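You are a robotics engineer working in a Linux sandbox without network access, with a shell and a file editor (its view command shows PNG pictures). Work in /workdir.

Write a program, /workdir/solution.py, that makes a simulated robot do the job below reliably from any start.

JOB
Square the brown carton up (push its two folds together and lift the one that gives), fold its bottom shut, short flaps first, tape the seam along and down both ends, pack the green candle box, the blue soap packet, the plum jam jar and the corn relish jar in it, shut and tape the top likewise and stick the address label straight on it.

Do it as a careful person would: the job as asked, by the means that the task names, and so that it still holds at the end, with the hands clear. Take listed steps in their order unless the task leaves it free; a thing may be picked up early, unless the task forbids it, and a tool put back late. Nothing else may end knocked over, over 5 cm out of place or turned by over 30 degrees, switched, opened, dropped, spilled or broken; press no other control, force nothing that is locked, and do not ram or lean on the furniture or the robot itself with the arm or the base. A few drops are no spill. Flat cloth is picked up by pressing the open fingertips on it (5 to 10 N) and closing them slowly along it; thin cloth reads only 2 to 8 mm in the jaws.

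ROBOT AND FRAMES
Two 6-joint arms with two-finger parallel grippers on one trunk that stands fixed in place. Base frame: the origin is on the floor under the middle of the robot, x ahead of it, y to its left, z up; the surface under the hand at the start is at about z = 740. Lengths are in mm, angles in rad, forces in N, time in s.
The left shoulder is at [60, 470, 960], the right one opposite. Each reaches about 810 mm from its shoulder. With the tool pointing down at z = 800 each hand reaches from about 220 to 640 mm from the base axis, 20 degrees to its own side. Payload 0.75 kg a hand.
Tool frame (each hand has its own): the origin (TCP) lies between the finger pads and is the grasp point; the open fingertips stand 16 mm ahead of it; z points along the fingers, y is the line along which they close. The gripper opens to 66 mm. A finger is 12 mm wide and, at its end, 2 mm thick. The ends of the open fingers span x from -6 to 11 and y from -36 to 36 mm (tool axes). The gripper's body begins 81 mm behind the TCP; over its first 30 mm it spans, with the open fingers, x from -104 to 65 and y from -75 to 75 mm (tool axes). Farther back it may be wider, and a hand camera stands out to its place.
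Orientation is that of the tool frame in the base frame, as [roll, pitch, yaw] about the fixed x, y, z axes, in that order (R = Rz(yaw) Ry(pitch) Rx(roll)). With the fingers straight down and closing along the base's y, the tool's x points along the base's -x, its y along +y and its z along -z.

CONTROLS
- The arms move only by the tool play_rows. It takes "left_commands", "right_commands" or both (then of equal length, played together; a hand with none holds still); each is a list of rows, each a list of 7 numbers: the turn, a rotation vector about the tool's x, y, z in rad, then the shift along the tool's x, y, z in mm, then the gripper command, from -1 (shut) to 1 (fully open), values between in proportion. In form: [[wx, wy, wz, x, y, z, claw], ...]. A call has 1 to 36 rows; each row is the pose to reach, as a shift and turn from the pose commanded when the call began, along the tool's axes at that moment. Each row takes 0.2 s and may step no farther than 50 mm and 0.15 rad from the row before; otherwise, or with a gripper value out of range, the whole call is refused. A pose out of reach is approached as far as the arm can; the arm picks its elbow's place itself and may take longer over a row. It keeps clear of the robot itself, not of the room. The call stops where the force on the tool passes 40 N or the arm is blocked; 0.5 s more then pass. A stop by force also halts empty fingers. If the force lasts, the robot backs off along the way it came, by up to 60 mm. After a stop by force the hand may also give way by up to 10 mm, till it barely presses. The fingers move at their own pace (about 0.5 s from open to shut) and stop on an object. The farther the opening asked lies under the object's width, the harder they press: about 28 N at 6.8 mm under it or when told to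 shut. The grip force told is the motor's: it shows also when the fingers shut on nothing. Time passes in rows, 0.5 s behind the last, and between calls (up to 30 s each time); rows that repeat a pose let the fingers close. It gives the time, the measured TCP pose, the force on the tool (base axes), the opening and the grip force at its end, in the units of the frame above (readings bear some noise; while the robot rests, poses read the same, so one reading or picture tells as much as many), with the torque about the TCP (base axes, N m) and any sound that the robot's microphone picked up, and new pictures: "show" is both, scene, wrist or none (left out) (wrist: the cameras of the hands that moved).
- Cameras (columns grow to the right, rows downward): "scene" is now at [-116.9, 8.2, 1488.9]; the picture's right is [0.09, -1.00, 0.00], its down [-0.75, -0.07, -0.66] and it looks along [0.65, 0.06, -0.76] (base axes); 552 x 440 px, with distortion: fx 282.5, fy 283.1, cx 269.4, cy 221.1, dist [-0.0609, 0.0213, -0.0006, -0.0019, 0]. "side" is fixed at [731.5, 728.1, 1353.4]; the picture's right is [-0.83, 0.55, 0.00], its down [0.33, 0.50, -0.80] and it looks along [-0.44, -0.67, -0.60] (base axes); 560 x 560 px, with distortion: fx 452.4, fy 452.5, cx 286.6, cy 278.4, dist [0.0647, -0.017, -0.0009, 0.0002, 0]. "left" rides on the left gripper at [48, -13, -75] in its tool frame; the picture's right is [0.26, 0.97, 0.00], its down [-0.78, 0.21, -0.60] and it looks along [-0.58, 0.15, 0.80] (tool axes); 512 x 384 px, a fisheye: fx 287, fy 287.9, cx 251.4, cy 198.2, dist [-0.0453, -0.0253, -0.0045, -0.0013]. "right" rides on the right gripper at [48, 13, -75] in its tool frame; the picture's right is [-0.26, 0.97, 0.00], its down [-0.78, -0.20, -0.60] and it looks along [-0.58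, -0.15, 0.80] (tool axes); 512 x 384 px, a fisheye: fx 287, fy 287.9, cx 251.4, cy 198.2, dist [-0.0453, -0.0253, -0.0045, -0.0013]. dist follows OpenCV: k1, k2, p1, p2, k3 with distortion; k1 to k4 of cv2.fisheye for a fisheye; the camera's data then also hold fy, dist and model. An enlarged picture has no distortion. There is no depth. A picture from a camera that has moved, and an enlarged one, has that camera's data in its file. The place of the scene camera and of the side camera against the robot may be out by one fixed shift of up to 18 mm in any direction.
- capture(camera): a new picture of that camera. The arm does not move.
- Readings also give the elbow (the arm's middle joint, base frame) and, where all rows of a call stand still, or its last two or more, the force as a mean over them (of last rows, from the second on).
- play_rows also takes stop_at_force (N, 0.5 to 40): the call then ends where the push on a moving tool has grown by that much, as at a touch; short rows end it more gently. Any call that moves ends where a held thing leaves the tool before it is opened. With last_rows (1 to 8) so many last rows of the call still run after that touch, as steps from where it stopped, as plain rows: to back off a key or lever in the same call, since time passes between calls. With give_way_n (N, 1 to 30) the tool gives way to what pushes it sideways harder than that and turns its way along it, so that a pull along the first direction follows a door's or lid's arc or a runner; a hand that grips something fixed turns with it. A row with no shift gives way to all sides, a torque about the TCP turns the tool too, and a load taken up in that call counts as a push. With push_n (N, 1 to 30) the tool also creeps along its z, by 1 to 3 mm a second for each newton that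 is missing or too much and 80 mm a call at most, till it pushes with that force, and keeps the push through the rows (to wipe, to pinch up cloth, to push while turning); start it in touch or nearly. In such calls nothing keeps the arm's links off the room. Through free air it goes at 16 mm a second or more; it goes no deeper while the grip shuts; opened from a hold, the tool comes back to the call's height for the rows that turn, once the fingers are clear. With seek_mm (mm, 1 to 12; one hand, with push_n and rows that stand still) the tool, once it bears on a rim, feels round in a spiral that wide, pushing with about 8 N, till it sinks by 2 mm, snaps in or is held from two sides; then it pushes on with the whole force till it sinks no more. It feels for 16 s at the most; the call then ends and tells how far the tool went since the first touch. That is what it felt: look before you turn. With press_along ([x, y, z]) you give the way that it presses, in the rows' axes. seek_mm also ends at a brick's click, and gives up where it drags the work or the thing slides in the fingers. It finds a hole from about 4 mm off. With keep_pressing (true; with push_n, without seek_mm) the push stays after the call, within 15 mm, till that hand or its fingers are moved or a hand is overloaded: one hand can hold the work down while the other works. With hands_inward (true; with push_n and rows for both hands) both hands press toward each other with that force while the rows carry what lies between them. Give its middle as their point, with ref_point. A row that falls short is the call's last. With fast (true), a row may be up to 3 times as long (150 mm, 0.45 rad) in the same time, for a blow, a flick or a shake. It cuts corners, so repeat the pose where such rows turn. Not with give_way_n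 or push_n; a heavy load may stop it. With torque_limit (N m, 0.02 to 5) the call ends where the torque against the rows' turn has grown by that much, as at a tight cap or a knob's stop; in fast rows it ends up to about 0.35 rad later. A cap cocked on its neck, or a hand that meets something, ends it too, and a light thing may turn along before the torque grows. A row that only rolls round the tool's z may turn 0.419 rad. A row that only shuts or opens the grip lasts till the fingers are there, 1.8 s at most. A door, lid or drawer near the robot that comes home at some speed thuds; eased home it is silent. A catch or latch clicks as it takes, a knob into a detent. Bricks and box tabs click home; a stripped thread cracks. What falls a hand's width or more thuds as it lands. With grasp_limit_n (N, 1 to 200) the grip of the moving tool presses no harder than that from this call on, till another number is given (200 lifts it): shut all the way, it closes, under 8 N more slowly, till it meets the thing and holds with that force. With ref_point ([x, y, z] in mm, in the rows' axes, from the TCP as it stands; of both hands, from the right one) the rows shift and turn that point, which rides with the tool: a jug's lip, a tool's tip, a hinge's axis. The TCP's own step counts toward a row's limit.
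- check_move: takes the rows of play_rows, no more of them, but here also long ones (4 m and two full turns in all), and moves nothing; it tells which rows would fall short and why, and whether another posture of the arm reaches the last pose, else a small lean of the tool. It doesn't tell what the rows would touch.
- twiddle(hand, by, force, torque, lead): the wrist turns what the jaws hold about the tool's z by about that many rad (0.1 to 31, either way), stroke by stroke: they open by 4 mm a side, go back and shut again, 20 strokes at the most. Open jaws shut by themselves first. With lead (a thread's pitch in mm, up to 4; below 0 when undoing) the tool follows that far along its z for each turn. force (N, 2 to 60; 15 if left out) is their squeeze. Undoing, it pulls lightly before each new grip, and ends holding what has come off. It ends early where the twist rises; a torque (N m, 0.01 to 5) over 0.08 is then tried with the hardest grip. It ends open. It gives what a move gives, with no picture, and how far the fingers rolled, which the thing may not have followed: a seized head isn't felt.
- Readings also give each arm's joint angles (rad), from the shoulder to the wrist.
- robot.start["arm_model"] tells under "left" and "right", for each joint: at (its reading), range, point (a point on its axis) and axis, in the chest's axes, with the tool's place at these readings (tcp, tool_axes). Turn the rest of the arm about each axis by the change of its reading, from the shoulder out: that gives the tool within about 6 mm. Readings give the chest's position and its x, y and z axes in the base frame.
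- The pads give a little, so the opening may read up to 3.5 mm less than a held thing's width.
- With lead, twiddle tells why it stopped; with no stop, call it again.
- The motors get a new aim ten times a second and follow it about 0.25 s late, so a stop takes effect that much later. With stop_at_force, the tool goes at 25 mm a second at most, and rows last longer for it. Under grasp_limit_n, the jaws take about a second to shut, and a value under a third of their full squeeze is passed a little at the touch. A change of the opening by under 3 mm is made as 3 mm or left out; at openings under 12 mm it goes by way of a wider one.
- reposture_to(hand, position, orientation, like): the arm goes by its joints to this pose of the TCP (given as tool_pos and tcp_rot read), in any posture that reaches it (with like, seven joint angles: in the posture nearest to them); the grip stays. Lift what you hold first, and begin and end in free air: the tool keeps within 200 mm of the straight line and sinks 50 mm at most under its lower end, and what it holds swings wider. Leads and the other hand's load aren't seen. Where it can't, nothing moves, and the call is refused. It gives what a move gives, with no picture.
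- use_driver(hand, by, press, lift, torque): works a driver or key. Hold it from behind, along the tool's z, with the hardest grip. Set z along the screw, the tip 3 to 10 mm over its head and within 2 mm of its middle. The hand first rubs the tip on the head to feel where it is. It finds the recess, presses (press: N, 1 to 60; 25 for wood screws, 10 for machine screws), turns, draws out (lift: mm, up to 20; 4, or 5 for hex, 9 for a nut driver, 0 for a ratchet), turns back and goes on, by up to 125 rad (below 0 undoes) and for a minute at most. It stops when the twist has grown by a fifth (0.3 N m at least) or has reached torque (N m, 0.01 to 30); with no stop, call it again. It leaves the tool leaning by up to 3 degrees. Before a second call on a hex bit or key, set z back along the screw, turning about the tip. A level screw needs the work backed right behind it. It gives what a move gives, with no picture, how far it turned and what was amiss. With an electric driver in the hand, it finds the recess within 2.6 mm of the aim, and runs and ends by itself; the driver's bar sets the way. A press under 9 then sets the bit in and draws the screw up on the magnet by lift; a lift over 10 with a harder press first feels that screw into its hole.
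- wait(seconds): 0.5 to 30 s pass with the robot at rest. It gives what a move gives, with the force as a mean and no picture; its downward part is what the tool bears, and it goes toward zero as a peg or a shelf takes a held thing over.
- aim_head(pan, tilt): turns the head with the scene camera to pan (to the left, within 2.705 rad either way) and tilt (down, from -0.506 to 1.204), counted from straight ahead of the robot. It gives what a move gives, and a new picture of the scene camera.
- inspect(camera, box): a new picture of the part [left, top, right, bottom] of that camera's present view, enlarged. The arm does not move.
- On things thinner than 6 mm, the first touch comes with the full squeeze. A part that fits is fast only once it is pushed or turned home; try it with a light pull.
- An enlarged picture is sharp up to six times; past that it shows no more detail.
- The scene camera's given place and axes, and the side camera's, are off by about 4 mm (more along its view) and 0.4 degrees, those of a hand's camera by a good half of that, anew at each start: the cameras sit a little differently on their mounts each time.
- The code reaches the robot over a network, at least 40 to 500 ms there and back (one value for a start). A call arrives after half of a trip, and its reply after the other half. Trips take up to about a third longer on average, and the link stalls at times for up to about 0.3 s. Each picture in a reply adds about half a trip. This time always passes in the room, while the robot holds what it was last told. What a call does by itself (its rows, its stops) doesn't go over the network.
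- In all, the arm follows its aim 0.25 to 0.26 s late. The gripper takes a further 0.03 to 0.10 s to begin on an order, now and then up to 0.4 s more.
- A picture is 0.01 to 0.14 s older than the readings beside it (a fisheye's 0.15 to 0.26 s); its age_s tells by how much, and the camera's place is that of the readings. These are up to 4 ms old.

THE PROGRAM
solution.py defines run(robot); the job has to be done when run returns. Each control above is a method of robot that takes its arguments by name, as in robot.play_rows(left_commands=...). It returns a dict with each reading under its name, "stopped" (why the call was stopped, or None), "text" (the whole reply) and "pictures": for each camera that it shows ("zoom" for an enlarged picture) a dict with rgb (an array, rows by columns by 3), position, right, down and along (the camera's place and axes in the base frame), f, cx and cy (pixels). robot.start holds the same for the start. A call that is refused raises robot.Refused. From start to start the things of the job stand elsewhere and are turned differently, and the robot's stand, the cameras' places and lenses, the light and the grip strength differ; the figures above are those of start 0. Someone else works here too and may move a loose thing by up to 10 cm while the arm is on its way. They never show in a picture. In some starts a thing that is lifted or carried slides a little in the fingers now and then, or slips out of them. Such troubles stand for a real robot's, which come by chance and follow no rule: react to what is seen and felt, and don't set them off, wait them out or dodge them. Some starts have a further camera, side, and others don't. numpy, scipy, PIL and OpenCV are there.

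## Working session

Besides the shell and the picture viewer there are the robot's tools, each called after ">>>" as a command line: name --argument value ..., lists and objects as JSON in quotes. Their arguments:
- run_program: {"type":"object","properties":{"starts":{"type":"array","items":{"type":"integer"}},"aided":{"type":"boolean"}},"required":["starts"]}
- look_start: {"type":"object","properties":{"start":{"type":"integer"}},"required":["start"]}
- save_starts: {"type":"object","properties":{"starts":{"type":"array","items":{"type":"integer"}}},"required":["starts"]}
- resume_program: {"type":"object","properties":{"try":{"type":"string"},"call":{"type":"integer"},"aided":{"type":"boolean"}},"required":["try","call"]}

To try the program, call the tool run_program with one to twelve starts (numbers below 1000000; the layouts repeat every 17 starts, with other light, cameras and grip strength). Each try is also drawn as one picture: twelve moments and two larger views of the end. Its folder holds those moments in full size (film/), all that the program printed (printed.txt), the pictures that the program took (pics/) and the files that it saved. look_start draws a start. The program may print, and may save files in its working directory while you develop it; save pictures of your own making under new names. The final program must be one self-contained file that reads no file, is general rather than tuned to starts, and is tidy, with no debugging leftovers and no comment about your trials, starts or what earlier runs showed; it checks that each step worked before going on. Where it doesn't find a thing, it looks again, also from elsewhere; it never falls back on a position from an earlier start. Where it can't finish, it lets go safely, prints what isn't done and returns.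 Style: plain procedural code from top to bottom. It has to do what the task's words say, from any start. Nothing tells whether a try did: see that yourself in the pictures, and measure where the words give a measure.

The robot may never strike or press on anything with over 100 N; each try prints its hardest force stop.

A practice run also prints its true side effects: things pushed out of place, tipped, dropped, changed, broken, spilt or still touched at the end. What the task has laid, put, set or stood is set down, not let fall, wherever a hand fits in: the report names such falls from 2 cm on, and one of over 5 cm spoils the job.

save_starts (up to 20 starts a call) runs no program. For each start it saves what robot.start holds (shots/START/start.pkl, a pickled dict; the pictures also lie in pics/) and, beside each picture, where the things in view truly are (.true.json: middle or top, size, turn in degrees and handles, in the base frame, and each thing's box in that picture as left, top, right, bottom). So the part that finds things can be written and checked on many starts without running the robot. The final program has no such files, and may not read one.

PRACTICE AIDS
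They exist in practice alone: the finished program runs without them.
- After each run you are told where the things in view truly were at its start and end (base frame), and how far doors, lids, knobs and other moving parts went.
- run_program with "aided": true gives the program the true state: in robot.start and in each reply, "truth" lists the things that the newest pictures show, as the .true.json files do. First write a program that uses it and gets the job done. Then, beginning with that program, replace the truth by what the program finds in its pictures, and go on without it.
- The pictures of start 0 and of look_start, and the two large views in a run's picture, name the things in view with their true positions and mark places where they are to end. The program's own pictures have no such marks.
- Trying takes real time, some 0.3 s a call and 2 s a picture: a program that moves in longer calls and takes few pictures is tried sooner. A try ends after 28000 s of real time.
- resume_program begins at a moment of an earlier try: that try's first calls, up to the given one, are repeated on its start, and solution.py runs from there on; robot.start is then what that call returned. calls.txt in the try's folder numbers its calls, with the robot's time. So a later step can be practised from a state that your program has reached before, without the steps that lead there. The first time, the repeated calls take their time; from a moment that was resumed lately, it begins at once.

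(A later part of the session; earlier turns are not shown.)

```bash
cd /workdir && cat model.py work1.py
```

```text
# --------------------------------------------------------------- the carton
# Carton axes: u runs along the long walls (away from the right arm), n across them
# (toward the left arm). A point (a, b, c) is counted from the middle of the upper opening.

LONG, SHORT, HIGH, FLAP, CARD = 240.0, 170.0, 101.0, 85.0, 3.5
RIM = {'standing': TABLE + FLAP + HIGH + 1, 'upright': TABLE + HIGH + 2}
GOODS = {'green candle box': (100, 40, 40), 'blue soap packet': (70, 45, 30),
         'plum jam jar': (52, 52, 67), 'corn relish jar': (52, 52, 67)}


def box_axes():
    u = WORLD['box']['u']
    return u, np.cross(Z, u)


def set_box(**changes):
    """Note how the carton is: its state, its middle on the table, u and the walls' angle."""
    box = WORLD.setdefault('box', {})
    box.update(changes)
    box['middle'] = np.r_[box['middle'][:2], TABLE]
    u, n = box_axes()
    length = LONG + SHORT * abs(cosd(box['wall'])) + 2 * CARD
    width = SHORT * sind(box['wall']) + 2 * CARD
    if box['state'] == 'lying':
        size = np.array([length, HIGH + 2 * FLAP, width])
    else:
        size = np.array([length, width, RIM[box['state']] - TABLE + box.get('flaps_up', FLAP)])
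        size[1] += 2 * box.get('spread', 0)
    WORLD['blocks']['carton'] = block(box['middle'] + Z * size[2] / 2, size, np.c_[u, n, Z])


def at(a, b, c):
    u, n = box_axes()
    return WORLD['box']['middle'] + a * u + b * n + (RIM[WORLD['box']['state']] - TABLE + c) * Z


def where(point):
    return np.array([*box_axes(), Z]) @ (point - at(0, 0, 0))


def on_long_flap(side, a, r, fold):
    """A point on a long flap's outer face, r from its crease; side=1 is the left arm's side."""
    return at(a, side * (SHORT / 2 + 1 - r * sind(fold) + 2 * cosd(fold)),
              r * cosd(fold) + 2 * sind(fold))


def on_short_flap(end, b, r, fold):
    """A point on a short flap's outer face, r from its crease; end=1 is the far end."""
    return at(end * (LONG / 2 - r * sind(fold) + 2 * cosd(fold)), b,
              r * cosd(fold) + 2 * sind(fold) - 4)


def slanting(azimuth, lean, flip):
    """Fingers down, their tips leaning the way that is turned from u toward n by azimuth."""
    return leaning(turn(Z, azimuth) @ WORLD['box']['u'], lean, flip)


# ------------------------------------------------- squaring and standing up

STATION_YAW = 35.0


def left_fold_keys(walls, share, swing, tilt, offset):
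    """The edge of the shut left fingertips follows the left fold, which stays on the table."""
    u, n = box_axes()
    keys = []
    for wall in walls:
        squeeze = np.interp(wall, [25, 75], [14, 4])
        along = (LONG + SHORT) / 2 + 1 - squeeze - share * SHORT * (1 - cosd(wall))
        point = WORLD['box']['middle'] + along * u + offset * n + np.interp(wall, [40, 88], [6, 8.5]) * Z
        R = turn(u, -tilt) @ turn(Z, swing) @ leaning(-u, max(22, wall - 56))
        keys.append((point - R @ [11, 0, 16], R, 0))
    return keys


def right_fold_keys(walls, share, offset, flip):
    """The outer right fingertip sits in the groove of the right fold and leads it along its arc.

    From square on, the inner fingertip presses on top and the outer one lies behind the wall.
    """
    u, n = box_axes()

    def key(wall, radius, inward, up, lean, opening, finger):
        along = (SHORT - (LONG + SHORT) / 2 - 1 - radius * cosd(wall)
                 - share * SHORT * (1 - cosd(min(wall, 88))) + inward)
        point = WORLD['box']['middle'] + along * u + offset * n + (4.5 + radius * sind(wall) + up) * Z
        return tips_at(point, axes(u * sind(lean) - Z * cosd(lean), flip * u), opening, finger * flip)

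    keys = []
    for wall in walls:
        if wall <= 88:
            keys.append(key(wall, SHORT - np.interp(wall, [30, 80], [0, 6]),
                            np.interp(wall, [25, 75], [13, 0]), 0, np.interp(wall, [20, 60], [15, 12]), 54, -1))
        elif wall <= 91:
            keys.append(key(88, SHORT, 55, -8, 25 * (wall == 91), 54 if wall == 89 else OPEN, 1))
        else:
            keys.append(key(wall, SHORT, 55 - 28 * np.tan(np.radians(wall - 90)),
                            np.interp(wall, [100, 125], [-8, -2]), 25, OPEN, 1))
    return keys


def push_off_feeder():
    """Slide the flat carton away from the label feeder, to make room for the right hand."""
    def keys(offset, lean):
        u, n = box_axes()
        R = leaning(u, lean)
        fold = WORLD['box']['middle'] - (LONG + SHORT) / 2 * u + offset * n + 3 * Z - R @ [11, 0, 16]
        return [(fold + along * u + up * Z, R, 0) for along, up in ((30, 110), (-6, 45), (-12, 0), (55, 0), (45, 60))]

    way = approach({'right': lambda: [keys(offset, lean) for offset in (20, 40, 70, 100) for lean in (0, -12)]},
                   look_at_carton)['right']
    move('right', *way[1:], step=10)
    set_box(middle=WORLD['box']['middle'] + 50 * WORLD['box']['u'])
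    look_at_carton()


def fold_path(hand, walls, way):
    """From above the table beside the fold, then along its arc."""
    keys = (left_fold_keys if hand == 'left' else right_fold_keys)(walls, *way)
    out = 27 * SIDE[hand] * box_axes()[0]
    return [shifted(keys[0], out + 50 * Z), shifted(keys[0], out + 8 * Z), *keys,
            shifted(keys[-1], out / 2 + 10 * Z), shifted(keys[-1], out + 45 * Z)]


def fold_ways():
    """How each hand is best turned to its fold, and how the two share the way."""
    def best(hand, ways, walls):
        return ways[choose(hand, [fold_path(hand, walls, way) for way in ways])[0]]

    walls = [2, 8, 30, 60, 88, 91, 128]
    offset = best('right', [(0.4, offset, flip) for offset in (0, 20, -20, 35) for flip in (1, -1)], walls)[1]
    left = best('left', [(share, swing, tilt, across) for swing in (0, -20, 20) for tilt in (0, 20, 35)
                         for share in (0.8, 0.4, 0) for across in (0, 35, -25) if abs(across - offset) < 50],
                [2, 30, 55, 70, 88])
    return {'left': left, 'right': best('right', [(left[0], offset, flip) for flip in (1, -1)], walls)}


def squeeze():
    """By how many mm the hands press the folds together."""
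    return sum(lag(h, -SIDE[h] * WORLD['box']['u']) for h in HANDS)


def span():
    return np.linalg.norm(pose('left')[0] - pose('right')[0])


def catch_folds(ways, walls, height):
    """Feel for the table, bring the right fingertip to a height over it and close in on the folds.

    Returns each hand's keys for the angles in walls, put right by what was felt.
    """
    keys = approach({h: lambda h=h: [fold_path(h, walls[h], ways[h])] for h in HANDS}, look_at_carton)
    play({h: k[1:2] for h, k in keys.items()}, step=20)
    feel({h: -Z for h in HANDS}, 39)
    fix = {h: Z * (pose(h)[0][2] - keys[h][2][0][2] + (height if h == 'right' else -2)) for h in HANDS}
    out = {h: SIDE[h] * WORLD['box']['u'] for h in HANDS}
    move('right', shifted(keys['right'][2], fix['right'] + 27 * out['right'] + 4 * Z), step=6)
    for distance in (27, 20):
        play({h: [shifted(k[2], fix[h] + distance * out[h])] for h, k in keys.items()}, step=5)
    fix['right'] += Z * np.clip(lag('right', Z), -3, 0)
    play({h: [shifted(k[2], fix[h])] for h, k in keys.items()}, step=5)
    log('touch', fix, round(squeeze(), 1)); note('squeezed')
    if abs(squeeze() - 26) > 6:
        more = np.clip(26 - squeeze(), -16, 16) / 2
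        fix = {h: fix[h] - more * out[h] for h in HANDS}
        play({h: [shifted(k[2], fix[h])] for h, k in keys.items()}, step=5)
    return {h: [shifted(key, fix[h]) for key in k[2:]] for h, k in keys.items()}


def leave_folds():
    u = WORLD['box']['u']
    play({h: [shifted(aim(h), 24 * SIDE[h] * u + up * Z) for up in (2, 50)] for h in HANDS}, step=12)
    look_at_carton()


def free_carton():
    """Slide the flat carton out from under the robot's stand and away from the feeder."""
    if room_along('right', fold_path('right', [2, 8, 30], fold_ways()['right']), 'feeder') < 5:
        push_off_feeder()
    u, n = box_axes()
    lack = 205 - WORLD['box']['middle'][0] + (LONG + SHORT) / 2 * abs(u[0]) + (HIGH / 2 + FLAP) * abs(n[0])
    if lack > 8:
        catch_folds(fold_ways(), {h: [2] for h in HANDS}, 4)
        play({h: [shifted(aim(h), -lack * n + 2 * Z)] for h in HANDS}, step=6)
        set_box(middle=WORLD['box']['middle'] - lack * n)
        leave_folds()


def square_up():
    """Push the folds together and lift the right one; bend the walls past square to set them."""
    rise = [2, *range(8, 89, 4)]
    walls = {'left': rise, 'right': [*rise, 89, 90, 90, 91, *range(92, 129, 4), *range(124, 99, -4)]}
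    height = 10
    for _ in range(6):
        ways = fold_ways()
        keys = catch_folds(ways, walls, height)
        before = span()
        if squeeze() > 10:
            play({h: k[1:8] for h, k in keys.items()}, step=12)
            note(f'lifted {span() - before:.1f} {squeeze():.1f}'); zoom_on(aim('right')[0], 220); log(true_carton()[3])
            if squeeze() > 8 and span() < before - 7:
                break
            play({h: k[6::-1] for h, k in keys.items()}, step=12)
        height += 2 if squeeze() > 10 else -2.5
        leave_folds()
    else:
        raise Trouble('no fold gives')
    square, u = len(rise), WORLD['box']['u']
    play({h: k[8:square] for h, k in keys.items()}, step=14)
    move('right', keys['right'][square], step=8, bend=4)
    fix = bear_down('right', 9, 12)
    move('right', *[shifted(k, fix) for k in keys['right'][square + 1:square + 4]], step=8, bend=4)
    fix = fix + bear_down('right', 9, 12)
    note('caged'); zoom_on(aim('right')[0], 220); log(true_carton()[3])
    front = WORLD['box']['middle'] + (SHORT / 2 - ways['left'][0] * SHORT * (1 - cosd(88))) * u
    set_box(middle=front - SHORT / 2 * cosd(100) * u, wall=100)
    move('left', *keys['left'][-2:])
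    park('left')
    move('right', *[shifted(k, fix) for k in keys['right'][square + 4:square + 14]], step=12)
    note('bent'); zoom_on(aim('right')[0], 220); log(true_carton()[3])
    move('right', *[shifted(k, fix) for k in keys['right'][square + 14:-2]], step=12)
    look_at_carton()
    if WORLD['box']['wall'] < 80:
        raise Trouble('the carton did not open')


def upper_wall():
    """The middle of the lying carton's upper wall."""
    box = WORLD['box']
    return (box['middle'] - SHORT / 2 * cosd(box['wall']) * box['u']
            + (SHORT * sind(box['wall']) + 1.5 * CARD) * Z)


def carrying_keys(slant, offset, delay, flip):
    """Pinch the upper bottom flap, then carry the carton, bottom up, to the station."""
    u, n = box_axes()
    start, goal = upper_wall(), WORLD['station']

    def key(wall, M, bent, opening):
        flap, normal = M @ [0, cosd(bent), sind(bent)], M @ [0, -sind(bent), cosd(bent)]
        point = wall + M @ [offset, HIGH / 2, 0] + (FLAP - 17) * flap
        return point, axes(M[:, 0] * sind(slant) - flap * cosd(slant), flip * normal), opening

    lying = np.c_[u, n, Z]
    pinch = key(start, lying, 16, OPEN)
    keys = [shifted(pinch, -55 * pinch[1][:, 2] - 16 * Z), shifted(pinch, -12 * Z), shifted(pinch, 0, 0)]
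    for t, height in ((0, 125), (0.05, 175), (0.15, 190), (0.3, 200), (0.5, 200), (0.75, 190), (1, 170), (1, 134)):
        M = turn(Z, (STATION_YAW - yaw_of(u)) * t**delay) @ turn(u, 90 * t) @ lying
        middle = (start + (goal - start) * t) * [1, 1, 0] + (TABLE + height) * Z
        keys.append(key(middle + M @ [-20 * t, 0, SHORT / 2], M, 16 + 10 * min(1, 2 * t), 0))
    return keys + [shifted(keys[-1], 0, OPEN), shifted(keys[-1], -55 * keys[-1][1][:, 2], OPEN)]


def stand_up():
    """The left hand keeps the carton open while the right one takes it and stands it up."""
    def holding():
        point = upper_wall() + 55 * WORLD['box']['u']
        keys = [tips_at(point, slanting(azimuth, lean, flip), 0) for azimuth in (180, 210, 240)
                for lean in (25, 40) for flip in (1, -1)]
        return [[shifted(k, 45 * Z), shifted(k, -3 * Z), shifted(k, 60 * Z)] for k in keys]

    held = approach({'left': holding}, look_at_carton, ('carton',))['left']
    move('left', held[1], step=12)
    bear_down('left', 7)
    nudge('right', 45 * Z - 15 * WORLD['box']['u'], step=12)
    look_at_carton()
    if WORLD['box']['wall'] < 75:
        raise Trouble('the carton fell shut again')
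    ways = [(slant, offset, delay, flip) for slant in (35, 45, 25) for offset in (0, -35)
            for delay in (1, 0.5, 2) for flip in (1, -1)]
    keys = approach({'right': lambda: [carrying_keys(*way) for way in ways]}, look_at_carton)['right']
    move('right', keys[1], step=15)
    move('right', keys[2], keys[2], keys[2], step=5)
    note('pinched')
    if not 1 < gap('right') < 7:
        raise Trouble('the flap is not between the fingers')
    move('left', held[2], step=20)
    park('left')
    move('right', *keys[3:-3], step=22)
    note('hanging')
    move('right', keys[-3], step=8)
    jaws('right', OPEN)
    move('right', keys[-1], step=15)
    set_box(state='standing', middle=WORLD['station'], u=heading(STATION_YAW), wall=72)
    look_at_carton()


# --------------------------------------------------------- folding the flaps

def front_wall():
    """The middle of the front wall's upper crease, also while the carton is askew."""
    wall = WORLD['box']['wall']
    return at((SHORT / 2 + 2) * cosd(wall), (SHORT / 2 + 2) * sind(wall), 0)


def draw_into_place(yaw):
    """Pinch the front flap from above and draw the carton to the station."""
    def keys(lean, flip):
        def key(crease, u, opening):
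            R = axes(-Z * cosd(lean) - u * sind(lean), flip * np.cross(Z, u))
            return tips_at(crease + 40 * u + 61 * Z, R, opening)

        place = WORLD['station'] + (SHORT / 2 + 2) * heading(yaw + 90) + (at(0, 0, -1)[2] - TABLE) * Z
        pinch = key(front_wall(), WORLD['box']['u'], OPEN)
        return [shifted(pinch, 55 * Z), pinch, shifted(pinch, 0, 0), key(place, heading(yaw), 0)]

    way = approach({'left': lambda: [keys(lean, flip) for lean in (0, 10, 20) for flip in (1, -1)]},
                   look_at_carton)['left']
    move('left', way[1], step=15)
    jaws('left', 0)
    if not 1 < gap('left') < 7:
        raise Trouble('the front flap is not between the fingers')
    move('left', way[3], step=12)
    set_box(middle=WORLD['station'] - SHORT / 2 * cosd(WORLD['box']['wall']) * heading(yaw), u=heading(yaw))


def release_flap():
    jaws('left', OPEN)
    nudge('left', 60 * Z)


def turn_for_taping():
    """The nearer the leaflet, the farther the carton is turned, so that the gun passes beside it."""
    yaw = np.interp(WORLD['station'][0], [365, 392], [35 if WORLD['box']['state'] == 'standing' else 42, 31])
    if abs(yaw_of(WORLD['box']['u']) - yaw) > 2.5 or np.linalg.norm(WORLD['box']['middle'] - WORLD['station']) > 12:
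        draw_into_place(yaw)
        release_flap()


def squaring_keys(lean):
    """Push the near flap beside the pinched wall: the carton comes square and the flap folds in."""
    u, n = box_axes()

    def key(wall, inward, height, opening, across):
        back = -u * cosd(wall) - n * sind(wall)
        out = np.cross(back, Z)
        point = front_wall() - (LONG / 2 + 2) * u + across * back + (2 - inward) * out + (height - 2) * Z
        return tips_at(point, leaning(-out, lean, -1), opening)

    wall = min(WORLD['box']['wall'], 90)
    steps = ((0, 36, 3, 52, 50), (15, 42, 6, 52, 50), (30, 50, 8, 52, 50), (45, 55, 8, 40, 58),
             (60, 55, 6, 28, 68), (75, 52, 4, 16, 78), (90, 48, 2, 0, 80), (105, 46, 0, 0, 80))
    return [key(wall - 8, -25, 36, 52, 50), key(wall, 0, 36, 52, 50)] + [
        key(90, r * sind(fold) + more, r * cosd(fold), opening, across)
        for fold, r, more, opening, across in steps]


def creasing_keys(end, first, last, roll, flip):
    """Astride an end wall, one finger folds the short flap in and squeezes it against the wall.

    Bent that far, the flap springs back only to level.
    """
    u, n = box_axes()
    R = axes(-(Z * cosd(roll) + n * sind(roll)) * cosd(24) - end * u * sind(24), flip * end * u)
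    steps = ((0, 66, 66), (25, 62, 66), (45, 56, 66), (70, 50, 66), (90, 48, 66), (110, 48, 66),
             (125, 47, 58), (140, 44, 44), (155, 40, 26), (165, 38, 15), (170, 38, 8))
    keys = [tips_at(on_short_flap(end, 0, r, fold), R, opening, -flip)
            for fold, r, opening in steps if first <= fold <= last]
    way_out = [k for k in keys[:0:-1]] + [shifted(keys[1], 55 * Z - 15 * end * u)]
    return [shifted(keys[0], 20 * end * u + 8 * Z)] + keys + way_out


def crease(hand, end, first, last=170):
    keys = approach({hand: lambda: [creasing_keys(end, first, last, roll, flip)
                                    for roll in (0, 10, 20, 30, -10) for flip in (1, -1)]},
                    look_at_carton)[hand]
    half = len(keys) // 2 + 1
    move(hand, *keys[1:half], step=6)
    note('creased')
    move(hand, *keys[half:], step=10)


def fold_bottom_short_flaps():
    draw_into_place(STATION_YAW)
    look_at_carton()
    keys = approach({'right': lambda: [squaring_keys(lean) for lean in (55, 50)]}, look_at_carton)['right']
    move('right', *keys[1:], step=6)
    settle('right')
    set_box(middle=WORLD['station'], wall=88)
    look_at_carton()
    if WORLD['box']['wall'] < 83:
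        raise Trouble('the carton is not square')
    R = aim('right')[1]
    move('right', tips_at(on_short_flap(-1, 0, 48, 80), R, 0), tips_at(on_short_flap(-1, 0, 52, 50), R, 10),
         tips_at(at(-128, 0, 48), R, 40), tips_at(at(-140, 0, 10), R, 56), tips_at(at(-136, 0, -22), R, 56),
         tips_at(at(-127, 0, -22), R, 56), step=14)
    release_flap()
    crease('left', 1, 0)
    withdraw('right', 30)
    crease('right', -1, 25)
    look_at_carton()


def long_flap_keys(side, a, first, R):
    keys = [tips_at(on_long_flap(side, a, 60, fold), R, 0) for fold in range(first, 91, 15)]
    return [shifted(keys[0], 25 * side * box_axes()[1]), *keys, shifted(keys[-1], -5 * Z)]


def front_flap_options(first):
    return [long_flap_keys(1, 88, first, slanting(azimuth, lean, flip))
            for azimuth in (-90, -110) for lean in (40, 46) for flip in (1, -1)]


def back_flap_options(first):
    """The shut fingers fold the back flap; in five more keys one of them reaches over the seam."""
    def keys(R, flip):
        point, raised = on_long_flap(-1, 80, 60, 90) - 6 * Z, turn(turn(Z, 40) @ box_axes()[0], 12) @ R
        return [*long_flap_keys(-1, 80, first, R), *[tips_at(point, raised, w, flip) for w in (0, 22, 44, OPEN)],
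                tips_at(point - 4 * Z, R, OPEN, flip)]

    return [keys(slanting(40, lean, flip), flip) for lean in (45, 50) for flip in (1, -1)]


def hold_seam(keys):
    """The right hand takes over both long flaps, which frees the left one."""
    note('folded'); look_at_carton()
    move('right', *keys, step=7, bend=4)
    bear_down('right', 7)
    note('holding')
    n = box_axes()[1]
    move('left', shifted(aim('left'), 20 * n + 40 * Z), shifted(aim('left'), 100 * n + 100 * Z))
    set_box(flaps_up=0, spread=0)
    look_at_carton()


def fold_long_flaps():
    keys = approach({'left': lambda: front_flap_options(0), 'right': lambda: back_flap_options(0)}, look_at_carton)
    play({'left': keys['left'][1:], 'right': keys['right'][1:-5]}, step=7)
    hold_seam(keys['right'][-5:])


def survey():
    WORLD['blocks'] = {}
    park(*HANDS)
    look_at_table()
    middle = WORLD['box']['middle']
    foot, slope = max(545, middle[0] + 200), turn(Y, -54)
    WORLD['blocks'].setdefault('leaflet', block([foot, -40, TABLE] + slope @ [164, 0, -35], [328, 560, 70], slope))
    WORLD['station'] = np.array([np.clip(middle[0] - 55, 365, 392), 5, TABLE])
```

```bash
cd /workdir && cat work2.py work3.py work4.py
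```

```text
# ------------------------------------------------------------------- taping
# Gun axes: x runs from the handle to the nose, y toward the roll, z up while it lies.

ROLLER = np.array([141, -50.5, 0])
GRIP = np.array([-55, -17, -4.0])
RAISINGS = [(swing, draw, cant) for cant in (0, 8) for swing in (35, 15) for draw in (0.7, 0.3)]
GUN_BALLS = np.array([(141, -50, -14, 14), (141, -50, 14, 14), (110, -35, 0, 30), (32, 8, 0, 58),
                      (-35, -15, -5, 26), (-90, -17, 0, 16), (-140, -17, 0, 16)], float)
GUN_HULL = np.array([centre + radius * heading(yaw) + z * Z for yaw in range(0, 360, 15)
                     for centre, radius, zs in ((ROLLER, 12, (-28, 26)), ([32, 8, 0], 54, (-24, 24))) for z in zs]
                    + [(-35, -35, -29), (-35, 10, -29)])


def gun_axes(yaw, dip, roll):
    return turn(Z, yaw) @ turn(Y, dip) @ turn(X, roll)


def gun_key(roller, G):
    """The key that brings the held gun's roller to a point and its axes to G."""
    offset, held = WORLD['hold']
    R = G @ held.T
    return roller - R @ offset, R, 0


def taping_key(a, b, c, dip):
    return gun_key(at(a, b, c), gun_axes(yaw_of(-WORLD['box']['u']), dip, 90))


def raising_keys(swing, draw, cant):
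    """The gun is too heavy to lift lying flat, so it is turned upright with its nose on the table."""
    centre, yaw = WORLD['things']['red tape gun']
    lying = gun_axes(yaw, 0, 0)
    keys = []
    for dip, roll, share in ((0, 0, 0), (10, 0, 0), (25, 10, 0), (40, 30, 0.15), (55, 50, 0.4), (70, 70, 0.7),
                             (80, 90, 1)):
        G = gun_axes(yaw - share * swing, dip, max(roll, cant * (1 + dip / 20) * (dip < 30)))
        nose = centre + lying @ (ROLLER + draw * (1 - cosd(dip)) * (GRIP - ROLLER))
        nose[2] = TABLE - ((GUN_HULL - ROLLER) @ G.T)[:, 2].min()
        keys.append(gun_key(nose, G))
    return keys + [shifted(keys[-1], 60 * Z), gun_key(nose + 180 * Z, gun_axes(yaw - 45, 82, 90))]


def take_gun():
    held = (turn(Y, 14) @ np.diag([1.0, -1, -1])).T
    WORLD['hold'] = held @ (ROLLER - GRIP), held

    def options():
        taping = [taping_key(0, 150, 60, 85), taping_key(-160, 0, 0, 92), taping_key(150, 0, -60, 20)]
        return [[shifted(up[0], 60 * Z, 54), shifted(up[0], 0, 54), *up, *taping]
                for up in (raising_keys(*way) for way in RAISINGS)]

    keys = approach({'left': options}, look_at_gun, ('carton', 'arm', 'red tape gun'))['left']
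    move('left', keys[1], step=15)
    jaws('left', 0)
    if not 15 < gap('left') < 28:
        raise Trouble('the handle is not between the fingers')
    ARM['left']['load'] = np.c_[(GUN_BALLS[:, :3] - GRIP) @ held.T, GUN_BALLS[:, 3]]
    WORLD['gun block'] = WORLD['blocks'].pop('red tape gun')
    move('left', *keys[3:9], step=15, bend=4.5)
    move('left', *keys[9:11], step=25, bend=4.5)
    note('gun up'); WORLD['held0'] = held


def roll(*places, step=8):
    keys = [taping_key(*place) for place in places]
    check('left', keys)
    LINK['heard'] = ''
    move('left', *keys, step=step, bend=4.5)
    log('   roller', where(pose('left')[0] + pose('left')[1] @ WORLD['hold'][0]), 'lag', [round(lag('left', d)) for d in (*box_axes(), Z)], gap('left'), LINK['heard'])


def aim_gun(*place):
    """Bring the roller to a place in free air, and put right how the gun is seen to hang there."""
    for _ in range(3):
        move('left', taping_key(*place), step=15, bend=4.5)
        settle('left')
        before = WORLD['hold']
        look_at_held_gun()
        if np.linalg.norm(WORLD['hold'][0] - before[0]) < 4 and angle_between(WORLD['hold'][1], before[1]) < 3:
            return


def press_roller(place, direction, force, reach):
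    """Step the roller along a direction in carton axes until it bears; return how far it went."""
    toward = np.c_[(*box_axes(), Z)] @ direction
    least = lag('left', toward)
    for way in range(4, reach, 4):
        roll((*place[:3] + way * direction, place[3]))
        least = min(least, lag('left', toward))
        if lag('left', toward) - least > force * give('left', toward) or (DRY and way > reach / 2):
            return way
    raise Trouble('the roller felt nothing')


def tape_seam():
    roll((40, 170, 50, 85), (-120, 120, 50, 90), (-165, 20, 25, 92), step=25)
    aim_gun(-165, 0, -20, 92)
    roll((-160, 0, -58, 92), (-146, 0, -56, 92))
    near = -146 + press_roller((-146, 0, -55, 92), X, 6, 50)
    see_roller(at(-120, 0, -20))
    roll((near, 0, -30, 92), step=5)
    roll((near, 0, -4, 92), step=5)
    roll((near - 8, 0, 12, 90), (-118, 0, 24, 86), step=5)
    aim_gun(-116, 0, 26, 84)
    top = 26 - press_roller((-116, 0, 26, 84), -Z, 9, 50)
    roll((-80, 0, top, 82))
    u, n = box_axes()
    move('right', shifted(aim('right'), 35 * Z), shifted(aim('right'), 60 * Z - 150 * n), step=20)
    roll((0, 0, top, 80))
    roll((118, 0, top, 78))
    look_at_carton()
    keys = approach({'right': lambda: [[tips_at(at(-165, 0, 20), R, OPEN), tips_at(at(-140, 0, -22), R, OPEN),
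                                        tips_at(at(-122, 0, -22), R, OPEN)]
                                       for R in (slanting(0, lean, flip) for lean in (50, 40, 30) for flip in (-1, 1))]},
                    look_at_carton)['right']
    move('right', *keys[1:], step=10)
    roll((118, 0, 30, 70), (158, 0, 25, 45), step=12)
    aim_gun(155, 0, -6, 25)
    far = 146 - press_roller((146, 0, -6, 25), -X, 7, 50)
    roll((far, 0, -30, 25), step=5)
    roll((far, 0, -60, 25), step=5); see_roller()
    for dip in (40, 50, 58, 66):
        roll((far + 6, 0, -60, dip), step=5)
        if 'snap' in LINK['heard']:
            break
    roll((170, 0, -55, 60), (165, 30, 50, 70), step=15); see_roller(at(120, 0, -20))
    withdraw('right', 60)


def put_gun_back():
    way = RAISINGS[choose('left', [[aim('left'), *raising_keys(*way)[::-1]] for way in RAISINGS],
                          ('carton', 'arm', 'leaflet'), held=True)[0]]
    move('left', *raising_keys(*way)[:-3:-1], step=25, bend=4.5)
    settle('left')
    look_at_held_gun()
    move('left', *raising_keys(*way)[-3::-1], step=12, bend=4.5)
    ARM['left']['load'] = None
    jaws('left', 54)
    nudge('left', 80 * Z)
    WORLD['blocks']['red tape gun'] = WORLD['gun block']
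    look_at_gun()


# --------------------------------------------------- turning over and packing

FLOOR = 2 * CARD + TABLE - RIM['upright']
# Where each good goes: a, b, height over the floor, its tilt as it is let go, the hand's pitch.
PLACES = {'green candle box': (38, -56, 0, 20, 0), 'blue soap packet': (38, -55, 40, 16, 0),
          'plum jam jar': (68, 16, 0, 0, 12), 'corn relish jar': (0, 16, 0, 0, -15)}


def flipping_keys(hand, aside, yaw, way, lead, swing, flip):
    """Two fingertips on one long wall roll the carton over; shut tips (way=0) are its pivot.

    The tips hold on card only where they meet it nearly square.
    """
    start, first = WORLD['box']['middle'], yaw_of(WORLD['box']['u'])
    keys = []
    for share, angle, height in ((0, 0, 110), (0, 0, 145), (1, 0, 165), (1, 12, 175), (1, 28, 188), (1, 50, 190),
                                 (1, 70, 186), (1, 90, 178), (1, 110, 170), (1, 130, 163), (1, 150, 150),
                                 (1, 168, 128), (1, 183, 104), (1, 183, 72)):
        out = heading(first + share * (yaw - first) + 90 * SIDE[hand])
        point = start + share * (WORLD['station'] + aside * Y - start) + (SHORT / 2 + 3) * out + height * Z
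        roll = way * (angle + lead)
        along, slant = turn(out, roll) @ np.cross(out, Z), 12 * cosd(roll) + swing * sind(roll)
        keys.append(tips_at(point, axes(-turn(along, slant) @ out, flip * along), OPEN * abs(way)))
    return [shifted(keys[0], SIDE[hand] * out * box_axes()[1]) for out in (35, 8)] + keys


def turn_over():
    def options(hand, roller, *place):
        ways = [(way, lead, swing) for lead in (15, 32) for swing in (6, -6) for way in (1, -1)]
        return [flipping_keys(hand, *place, *way, flip) for way in (ways if hand == roller else [(0, 0, 0)])
                for flip in (1, -1)]

    plan = max([(roller, aside, yaw) for roller in HANDS for aside in (0, 50) for yaw in (34, 24, 12)],
               key=lambda plan: min(rate(h, options(h, *plan))[0] for h in HANDS))
    log('   option', plan)
    keys = approach({h: lambda h=h: options(h, *plan) for h in HANDS}, look_at_carton)
    n = box_axes()[1]
    inward = {h: -SIDE[h] * n for h in HANDS}
    play({h: k[1:2] for h, k in keys.items()}, step=15)
    before = {h: lag(h, inward[h]) for h in HANDS}
    for _ in range(8):
        play({h: [shifted(aim(h), 4 * inward[h])] for h in HANDS})
        if sum(lag(h, inward[h]) - before[h] for h in HANDS) > 7 or DRY:
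            break
    else:
        raise Trouble('the carton is not between the hands')
    fix = {h: n * ((pose(h)[0] - k[2][0]) @ n) for h, k in keys.items()}
    for h in HANDS:
        ARM[h]['force'] = 8 * inward[h]
    play({h: [shifted(k[2], fix[h])] * 2 for h, k in keys.items()})
    log(fix); note('clamped'); look_at_carton()
    for a, b in ((3, 4), (4, 10), (10, 16)):
        across = unit((keys['left'][b - 1][0] - keys['right'][b - 1][0]) * [1, 1, 0])
        for h in HANDS:
            inward[h] = -SIDE[h] * across
            ARM[h]['force'] = 8 * inward[h]
        play({h: [shifted(key, fix[h]) for key in k[a:b]] for h, k in keys.items()}, step=8, bend=5)
        note(f'key {b}'); zoom_on(WORLD['blocks']['carton'][0], 290); log(true_carton()[3], [ARM[h]['command'][0] - pose(h)[0] for h in HANDS])
    for h in HANDS:
        ARM[h]['force'] = None
    play({h: [shifted(aim(h), -12 * inward[h]), shifted(aim(h), -45 * inward[h] + 30 * Z)] for h in HANDS}, step=8)
    set_box(state='upright', flaps_up=FLAP, wall=90, middle=WORLD['station'] + plan[1] * Y, u=heading(plan[2]))
    look_at_carton()


def spreading_keys(side, swing, flip):
    """The shut fingers lay a long flap outward from inside; it springs half way back."""
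    R = slanting(swing - 90 * side, 30, flip)
    keys = [tips_at(on_long_flap(side, 0, 62, fold) - side * box_axes()[1] * 9 * cosd(fold), R, 0)
            for fold in (22, 10, 0, -15, -30, -45, -60, -75, -82)]
    return [shifted(keys[0], 70 * Z), *keys, shifted(keys[-1], 110 * Z)]


def spread_flaps():
    keys = approach({h: lambda h=h: [spreading_keys(SIDE[h], swing, flip) for swing in (0, 25, -25) for flip in (1, -1)]
                     for h in HANDS}, look_at_carton, ('carton',))
    play({h: k[1:-1] for h, k in keys.items()}, step=9)
    note('spread'); look_at_carton()
    play({h: k[-1:] for h, k in keys.items()}, step=14)
    set_box(spread=50)
    look_at_carton()
    park('right')


def grip_on(name, yaw, pitch):
    """The key that has a good between the open jaws, with the camera's side toward yaw."""
    centre, height = WORLD['things'][name][0], GOODS[name][2]
    return tips_at(centre + (height / 2 - 11 - height / 5) * Z, leaning(heading(yaw), pitch), OPEN)


def grips_on(name, pitch):
    yaws = range(0, 360, 30) if 'jar' in name else WORLD['things'][name][1] + np.array([0, 180])
    return [grip_on(name, yaw, pitch) for yaw in yaws]


def take(name, options):
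    """Grip a good by the best of the lists of keys, whose second key is the grip."""
    keys = approach({'left': options}, lambda: look_at_good(name), ('arm', name))['left']
    move('left', keys[1], step=15)
    jaws('left', 0)
    if abs(gap('left') - GOODS[name][1]) > 7:
        jaws('left', OPEN)
        move('left', keys[0])
        raise Trouble(f'the {name} is not between the fingers')
    position, R, _ = keys[1]
    centre, half, turned = WORLD['blocks'].pop(name)
    ARM['left']['load'] = np.array([[*R.T @ (centre + s * (half[0] - half[1]) * turned[:, 0] - position),
                                     np.hypot(half[1], half[2])] for s in (1, -1)])
    return keys


def let_go(opening):
    ARM['left']['load'] = None
    jaws('left', opening)


def room_at(name, point, low_keys):
    """How far a good at this point is from the carton's station and from the left hand at these keys."""
    _, half, turned = WORLD['blocks'][name]
    balls = hand_balls(0)
    station = block(WORLD['station'] + 10 * Y, [LONG + 80, SHORT + 80, 400], turn(Z, STATION_YAW))
    return min(distance_to_block(point, station) - half[0],
               *[(distance_to_block(p + balls[:, :3] @ R.T, (point, half, turned)) - balls[:, 3]).min()
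                 for p, R, _ in low_keys])


def free_place(name, low_keys):
    """The nearest place out of the way to which a good can be slid in a straight line."""
    start, radius = WORLD['things'][name][0], np.hypot(*GOODS[name][:2]) / 2 - 8 * ('jar' in name)
    front = min(WORLD['things'][good][0][0] for good in GOODS) - 5

    def cost(place):
        line = np.linspace(start, place, 10)
        room = np.min([distance_to_block(line, other) - radius for key, other in WORLD['blocks'].items()
                       if key != name], 0)
        reach = np.linalg.norm((place - shoulder('left'))[:2])
        return (np.linalg.norm(place - start) + 15 * max(0, 30 - room_at(name, place, low_keys))
                + 8 * max(0, 40 - room[-1])
                + 100 * max(0, min(10, room[0]) - room.min(), front - place[0], 170 - reach, reach - 540))

    return min([start + distance * heading(yaw) for distance in range(30, 240, 20) for yaw in range(-15, 196, 15)],
               key=cost)


def clear_goods():
    """Slide those goods aside that stand where the carton is made up."""
    low_keys = [*fold_path('left', [2], fold_ways()['left'])[1:3],
                *[flipping_keys('left', 15, yaw, 0, 0, 0, 1)[-1] for yaw in (24, 34)]]
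    for name in sorted(GOODS, key=lambda name: -WORLD['things'][name][0][1]):
        if room_at(name, WORLD['things'][name][0], low_keys) > 8:
            continue
        LINK['dry width'] = GOODS[name][1]
        place = free_place(name, low_keys)

        def options():
            way = place - WORLD['things'][name][0]
            return [[shifted(k, 70 * Z), k, shifted(k, 7 * Z, 0), shifted(k, way + 7 * Z, 0), shifted(k, way, 0)]
                    for pitch in (0, 12, -12) for k in grips_on(name, pitch)]

        log('   option: slide', name, WORLD['things'][name][0][:2], place[:2], [round(room_at(name, p, low_keys)) for p in (WORLD['things'][name][0], place)])
        size, R = 2 * WORLD['blocks'][name][1], WORLD['blocks'][name][2]
        move('left', *take(name, options)[2:], step=12)
        let_go(OPEN)
        LINK['dry width'] = 0
        WORLD['things'][name], WORLD['blocks'][name] = (place, WORLD['things'][name][1]), block(place, size, R)
        nudge('left', 80 * Z)


def packing_keys(name, offset):
    """Boxes go in tilted, so that the hand keeps off the back flap."""
    a, b, c, tilt, pitch = PLACES[name]
    u = WORLD['box']['u']
    keys = []
    for inward, up, least in ((1, 185, 20), (1, 110, 10), (0.5, 50, 0), (0.3, 6, 0), (0, 0, 0)):
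        R = turn(u, -max(tilt, least)) @ leaning(u, pitch)
        rise = GOODS[name][2] / 2 * cosd(tilt) + GOODS[name][1] / 2 * sind(tilt) + 4
        keys.append((at(a, b + inward * 1.6 * tilt, FLOOR + c + rise + up) + R @ offset, R, 0))
    return keys


def pack(name):
    LINK['dry width'] = GOODS[name][1]
    keys = take(name, lambda: [[shifted(k, 70 * Z), k, shifted(k, 110 * Z, 0)]
                               for k in grips_on(name, PLACES[name][4])])
    note('gripped')
    offset = keys[1][1].T @ (keys[1][0] - WORLD['things'][name][0])
    move('left', keys[2], step=20)
    keys = approach({'left': lambda: [packing_keys(name, offset)]}, look_at_carton)['left']
    move('left', *keys[1:3], step=16)
    settle('left')
    move('left', *keys[3:], step=7)
    note('placed'); zoom_on(at(0, 0, 0), 200)
    let_go(min(OPEN, GOODS[name][1] + 14))
    LINK['dry width'] = 0
    withdraw('left', 35, step=10)
    move('left', *[shifted(k, 0, aim('left')[2]) for k in keys[1::-1]], step=20)
    see_goods()


def pack_all():
    for name in PLACES:
        pack(name)


# ------------------------------------------------------ the top and the label

LABEL_PLACE = -43.0  # across the carton


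def far_flap_keys(azimuth, lean, flip):
    """The shut left fingers fold the far flap and hold it on their own side of the seam."""
    R = slanting(azimuth, lean, flip)
    keys = [tips_at(on_short_flap(1, b, r, fold), R, 0)
            for fold, b, r in ((0, 0, 66), (25, 0, 62), (45, 5, 58), (70, 18, 56), (90, 28, 55), (102, 28, 55))]
    return [shifted(keys[0], 25 * box_axes()[0] + 8 * Z), *keys, shifted(keys[-1], 110 * Z + 10 * box_axes()[1])]


def shut_top():
    """The goods lie under the far flap, so that one is held until the back flap covers it."""
    keys = approach({'left': lambda: [far_flap_keys(azimuth, lean, flip) for azimuth in (215, 235)
                                      for lean in (35, 28) for flip in (1, -1)],
                     'right': lambda: [creasing_keys(-1, 0, 170, roll, flip)
                                       for roll in (0, 10, -10, -20) for flip in (1, -1)]}, look_at_carton)
    half = len(keys['right']) // 2 + 1
    play({h: k[1:7] for h, k in keys.items()}, step=6)
    note('short flaps'); look_at_carton()
    move('right', *keys['right'][7:half], step=6)
    move('right', *keys['right'][half:], step=10)
    back = approach({'right': lambda: back_flap_options(-45)}, look_at_carton, ('carton',))['right']
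    move('right', *back[1:-5], step=7)
    note('back flap'); look_at_carton()
    move('left', keys['left'][-1], step=15)
    front = approach({'left': lambda: front_flap_options(-45)}, look_at_carton)['left']
    move('left', *front[1:], step=7)
    hold_seam(back[-5:])


def label_key(centre, yaw, slant, flip, tilt, opening):
    """The key that has the flat label by the right corner of its free end."""
    right, ahead = heading(yaw), heading(yaw + 90)
    R = axes((ahead * sind(slant) - right * cosd(slant)) * cosd(tilt) - Z * sind(tilt), flip * Z)
    return tips_at(centre - 43 * ahead + 16 * right, R, opening)


def labelling_keys(slant, flip):
    centre, yaw = WORLD['things']['address label']
    pinch, ahead = label_key(centre, yaw, slant, flip, 10, 30), heading(yaw + 90)
    there = label_key(at(0, LABEL_PLACE, 0), yaw_of(WORLD['box']['u']) - 90, slant, flip, 4, 0)
    return [shifted(pinch, -45 * pinch[1][:, 2] - 15 * ahead), pinch, shifted(pinch, 10 * Z - 10 * ahead, 0),
            shifted(pinch, 40 * Z - 20 * ahead, 0), shifted(pinch, 130 * Z - 20 * ahead, 0),
            shifted(there, 110 * Z), shifted(there, 75 * Z), shifted(there, 10 * Z)]


def pressing_options(places, opening):
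    return [[shifted(key, up * Z) for key in (tips_at(at(*place), R, opening) for place in places) for up in (25, 0, 25)]
            for R in (slanting(-90, lean, flip) for lean in (15, 25, 35) for flip in (1, -1))]


def stick_label():
    park('left')
    keys = approach({'right': lambda: [labelling_keys(slant, flip) for slant in (25, 10, 40) for flip in (1, -1)]},
                    look_at_label, ('carton', 'arm', 'feeder'))['right']
    move('right', keys[1], step=10)
    settle('right'); see_label('at')
    jaws('right', 0); note('shut')
    move('right', *keys[2:5], step=10)
    move('right', *keys[5:7], step=16)
    settle('right'); see_label('over')
    u = WORLD['box']['u']
    for up in (55, 40, 25, 10):
        move('right', shifted(keys[7], (up - 10) * Z + up**2 / 170 * u), step=6); see_label(f'up {up}')
    press = approach({'left': lambda: pressing_options([(a, LABEL_PLACE + b, 0) for a, b in ((28, 10), (-28, 10), (-28, -20), (28, -20))], 27)}, look_at_carton, ('carton',))['left']
    move('left', press[1], step=8)
    bear_down('left', 6); see_label('held')
    move('right', shifted(aim('right'), 8 * Z, 16), shifted(aim('right'), 8 * Z, 16))
    withdraw('right', 60, step=8); see_label('gone')
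    park('right')
    for i in range(2, len(press) - 1, 3):
        move('left', *press[i:i + 3], step=10)
        bear_down('left', 6)
    move('left', shifted(aim('left'), 80 * Z))
    park('left'); zoom_on(at(0, 0, 0), 170); see_label('end')
```

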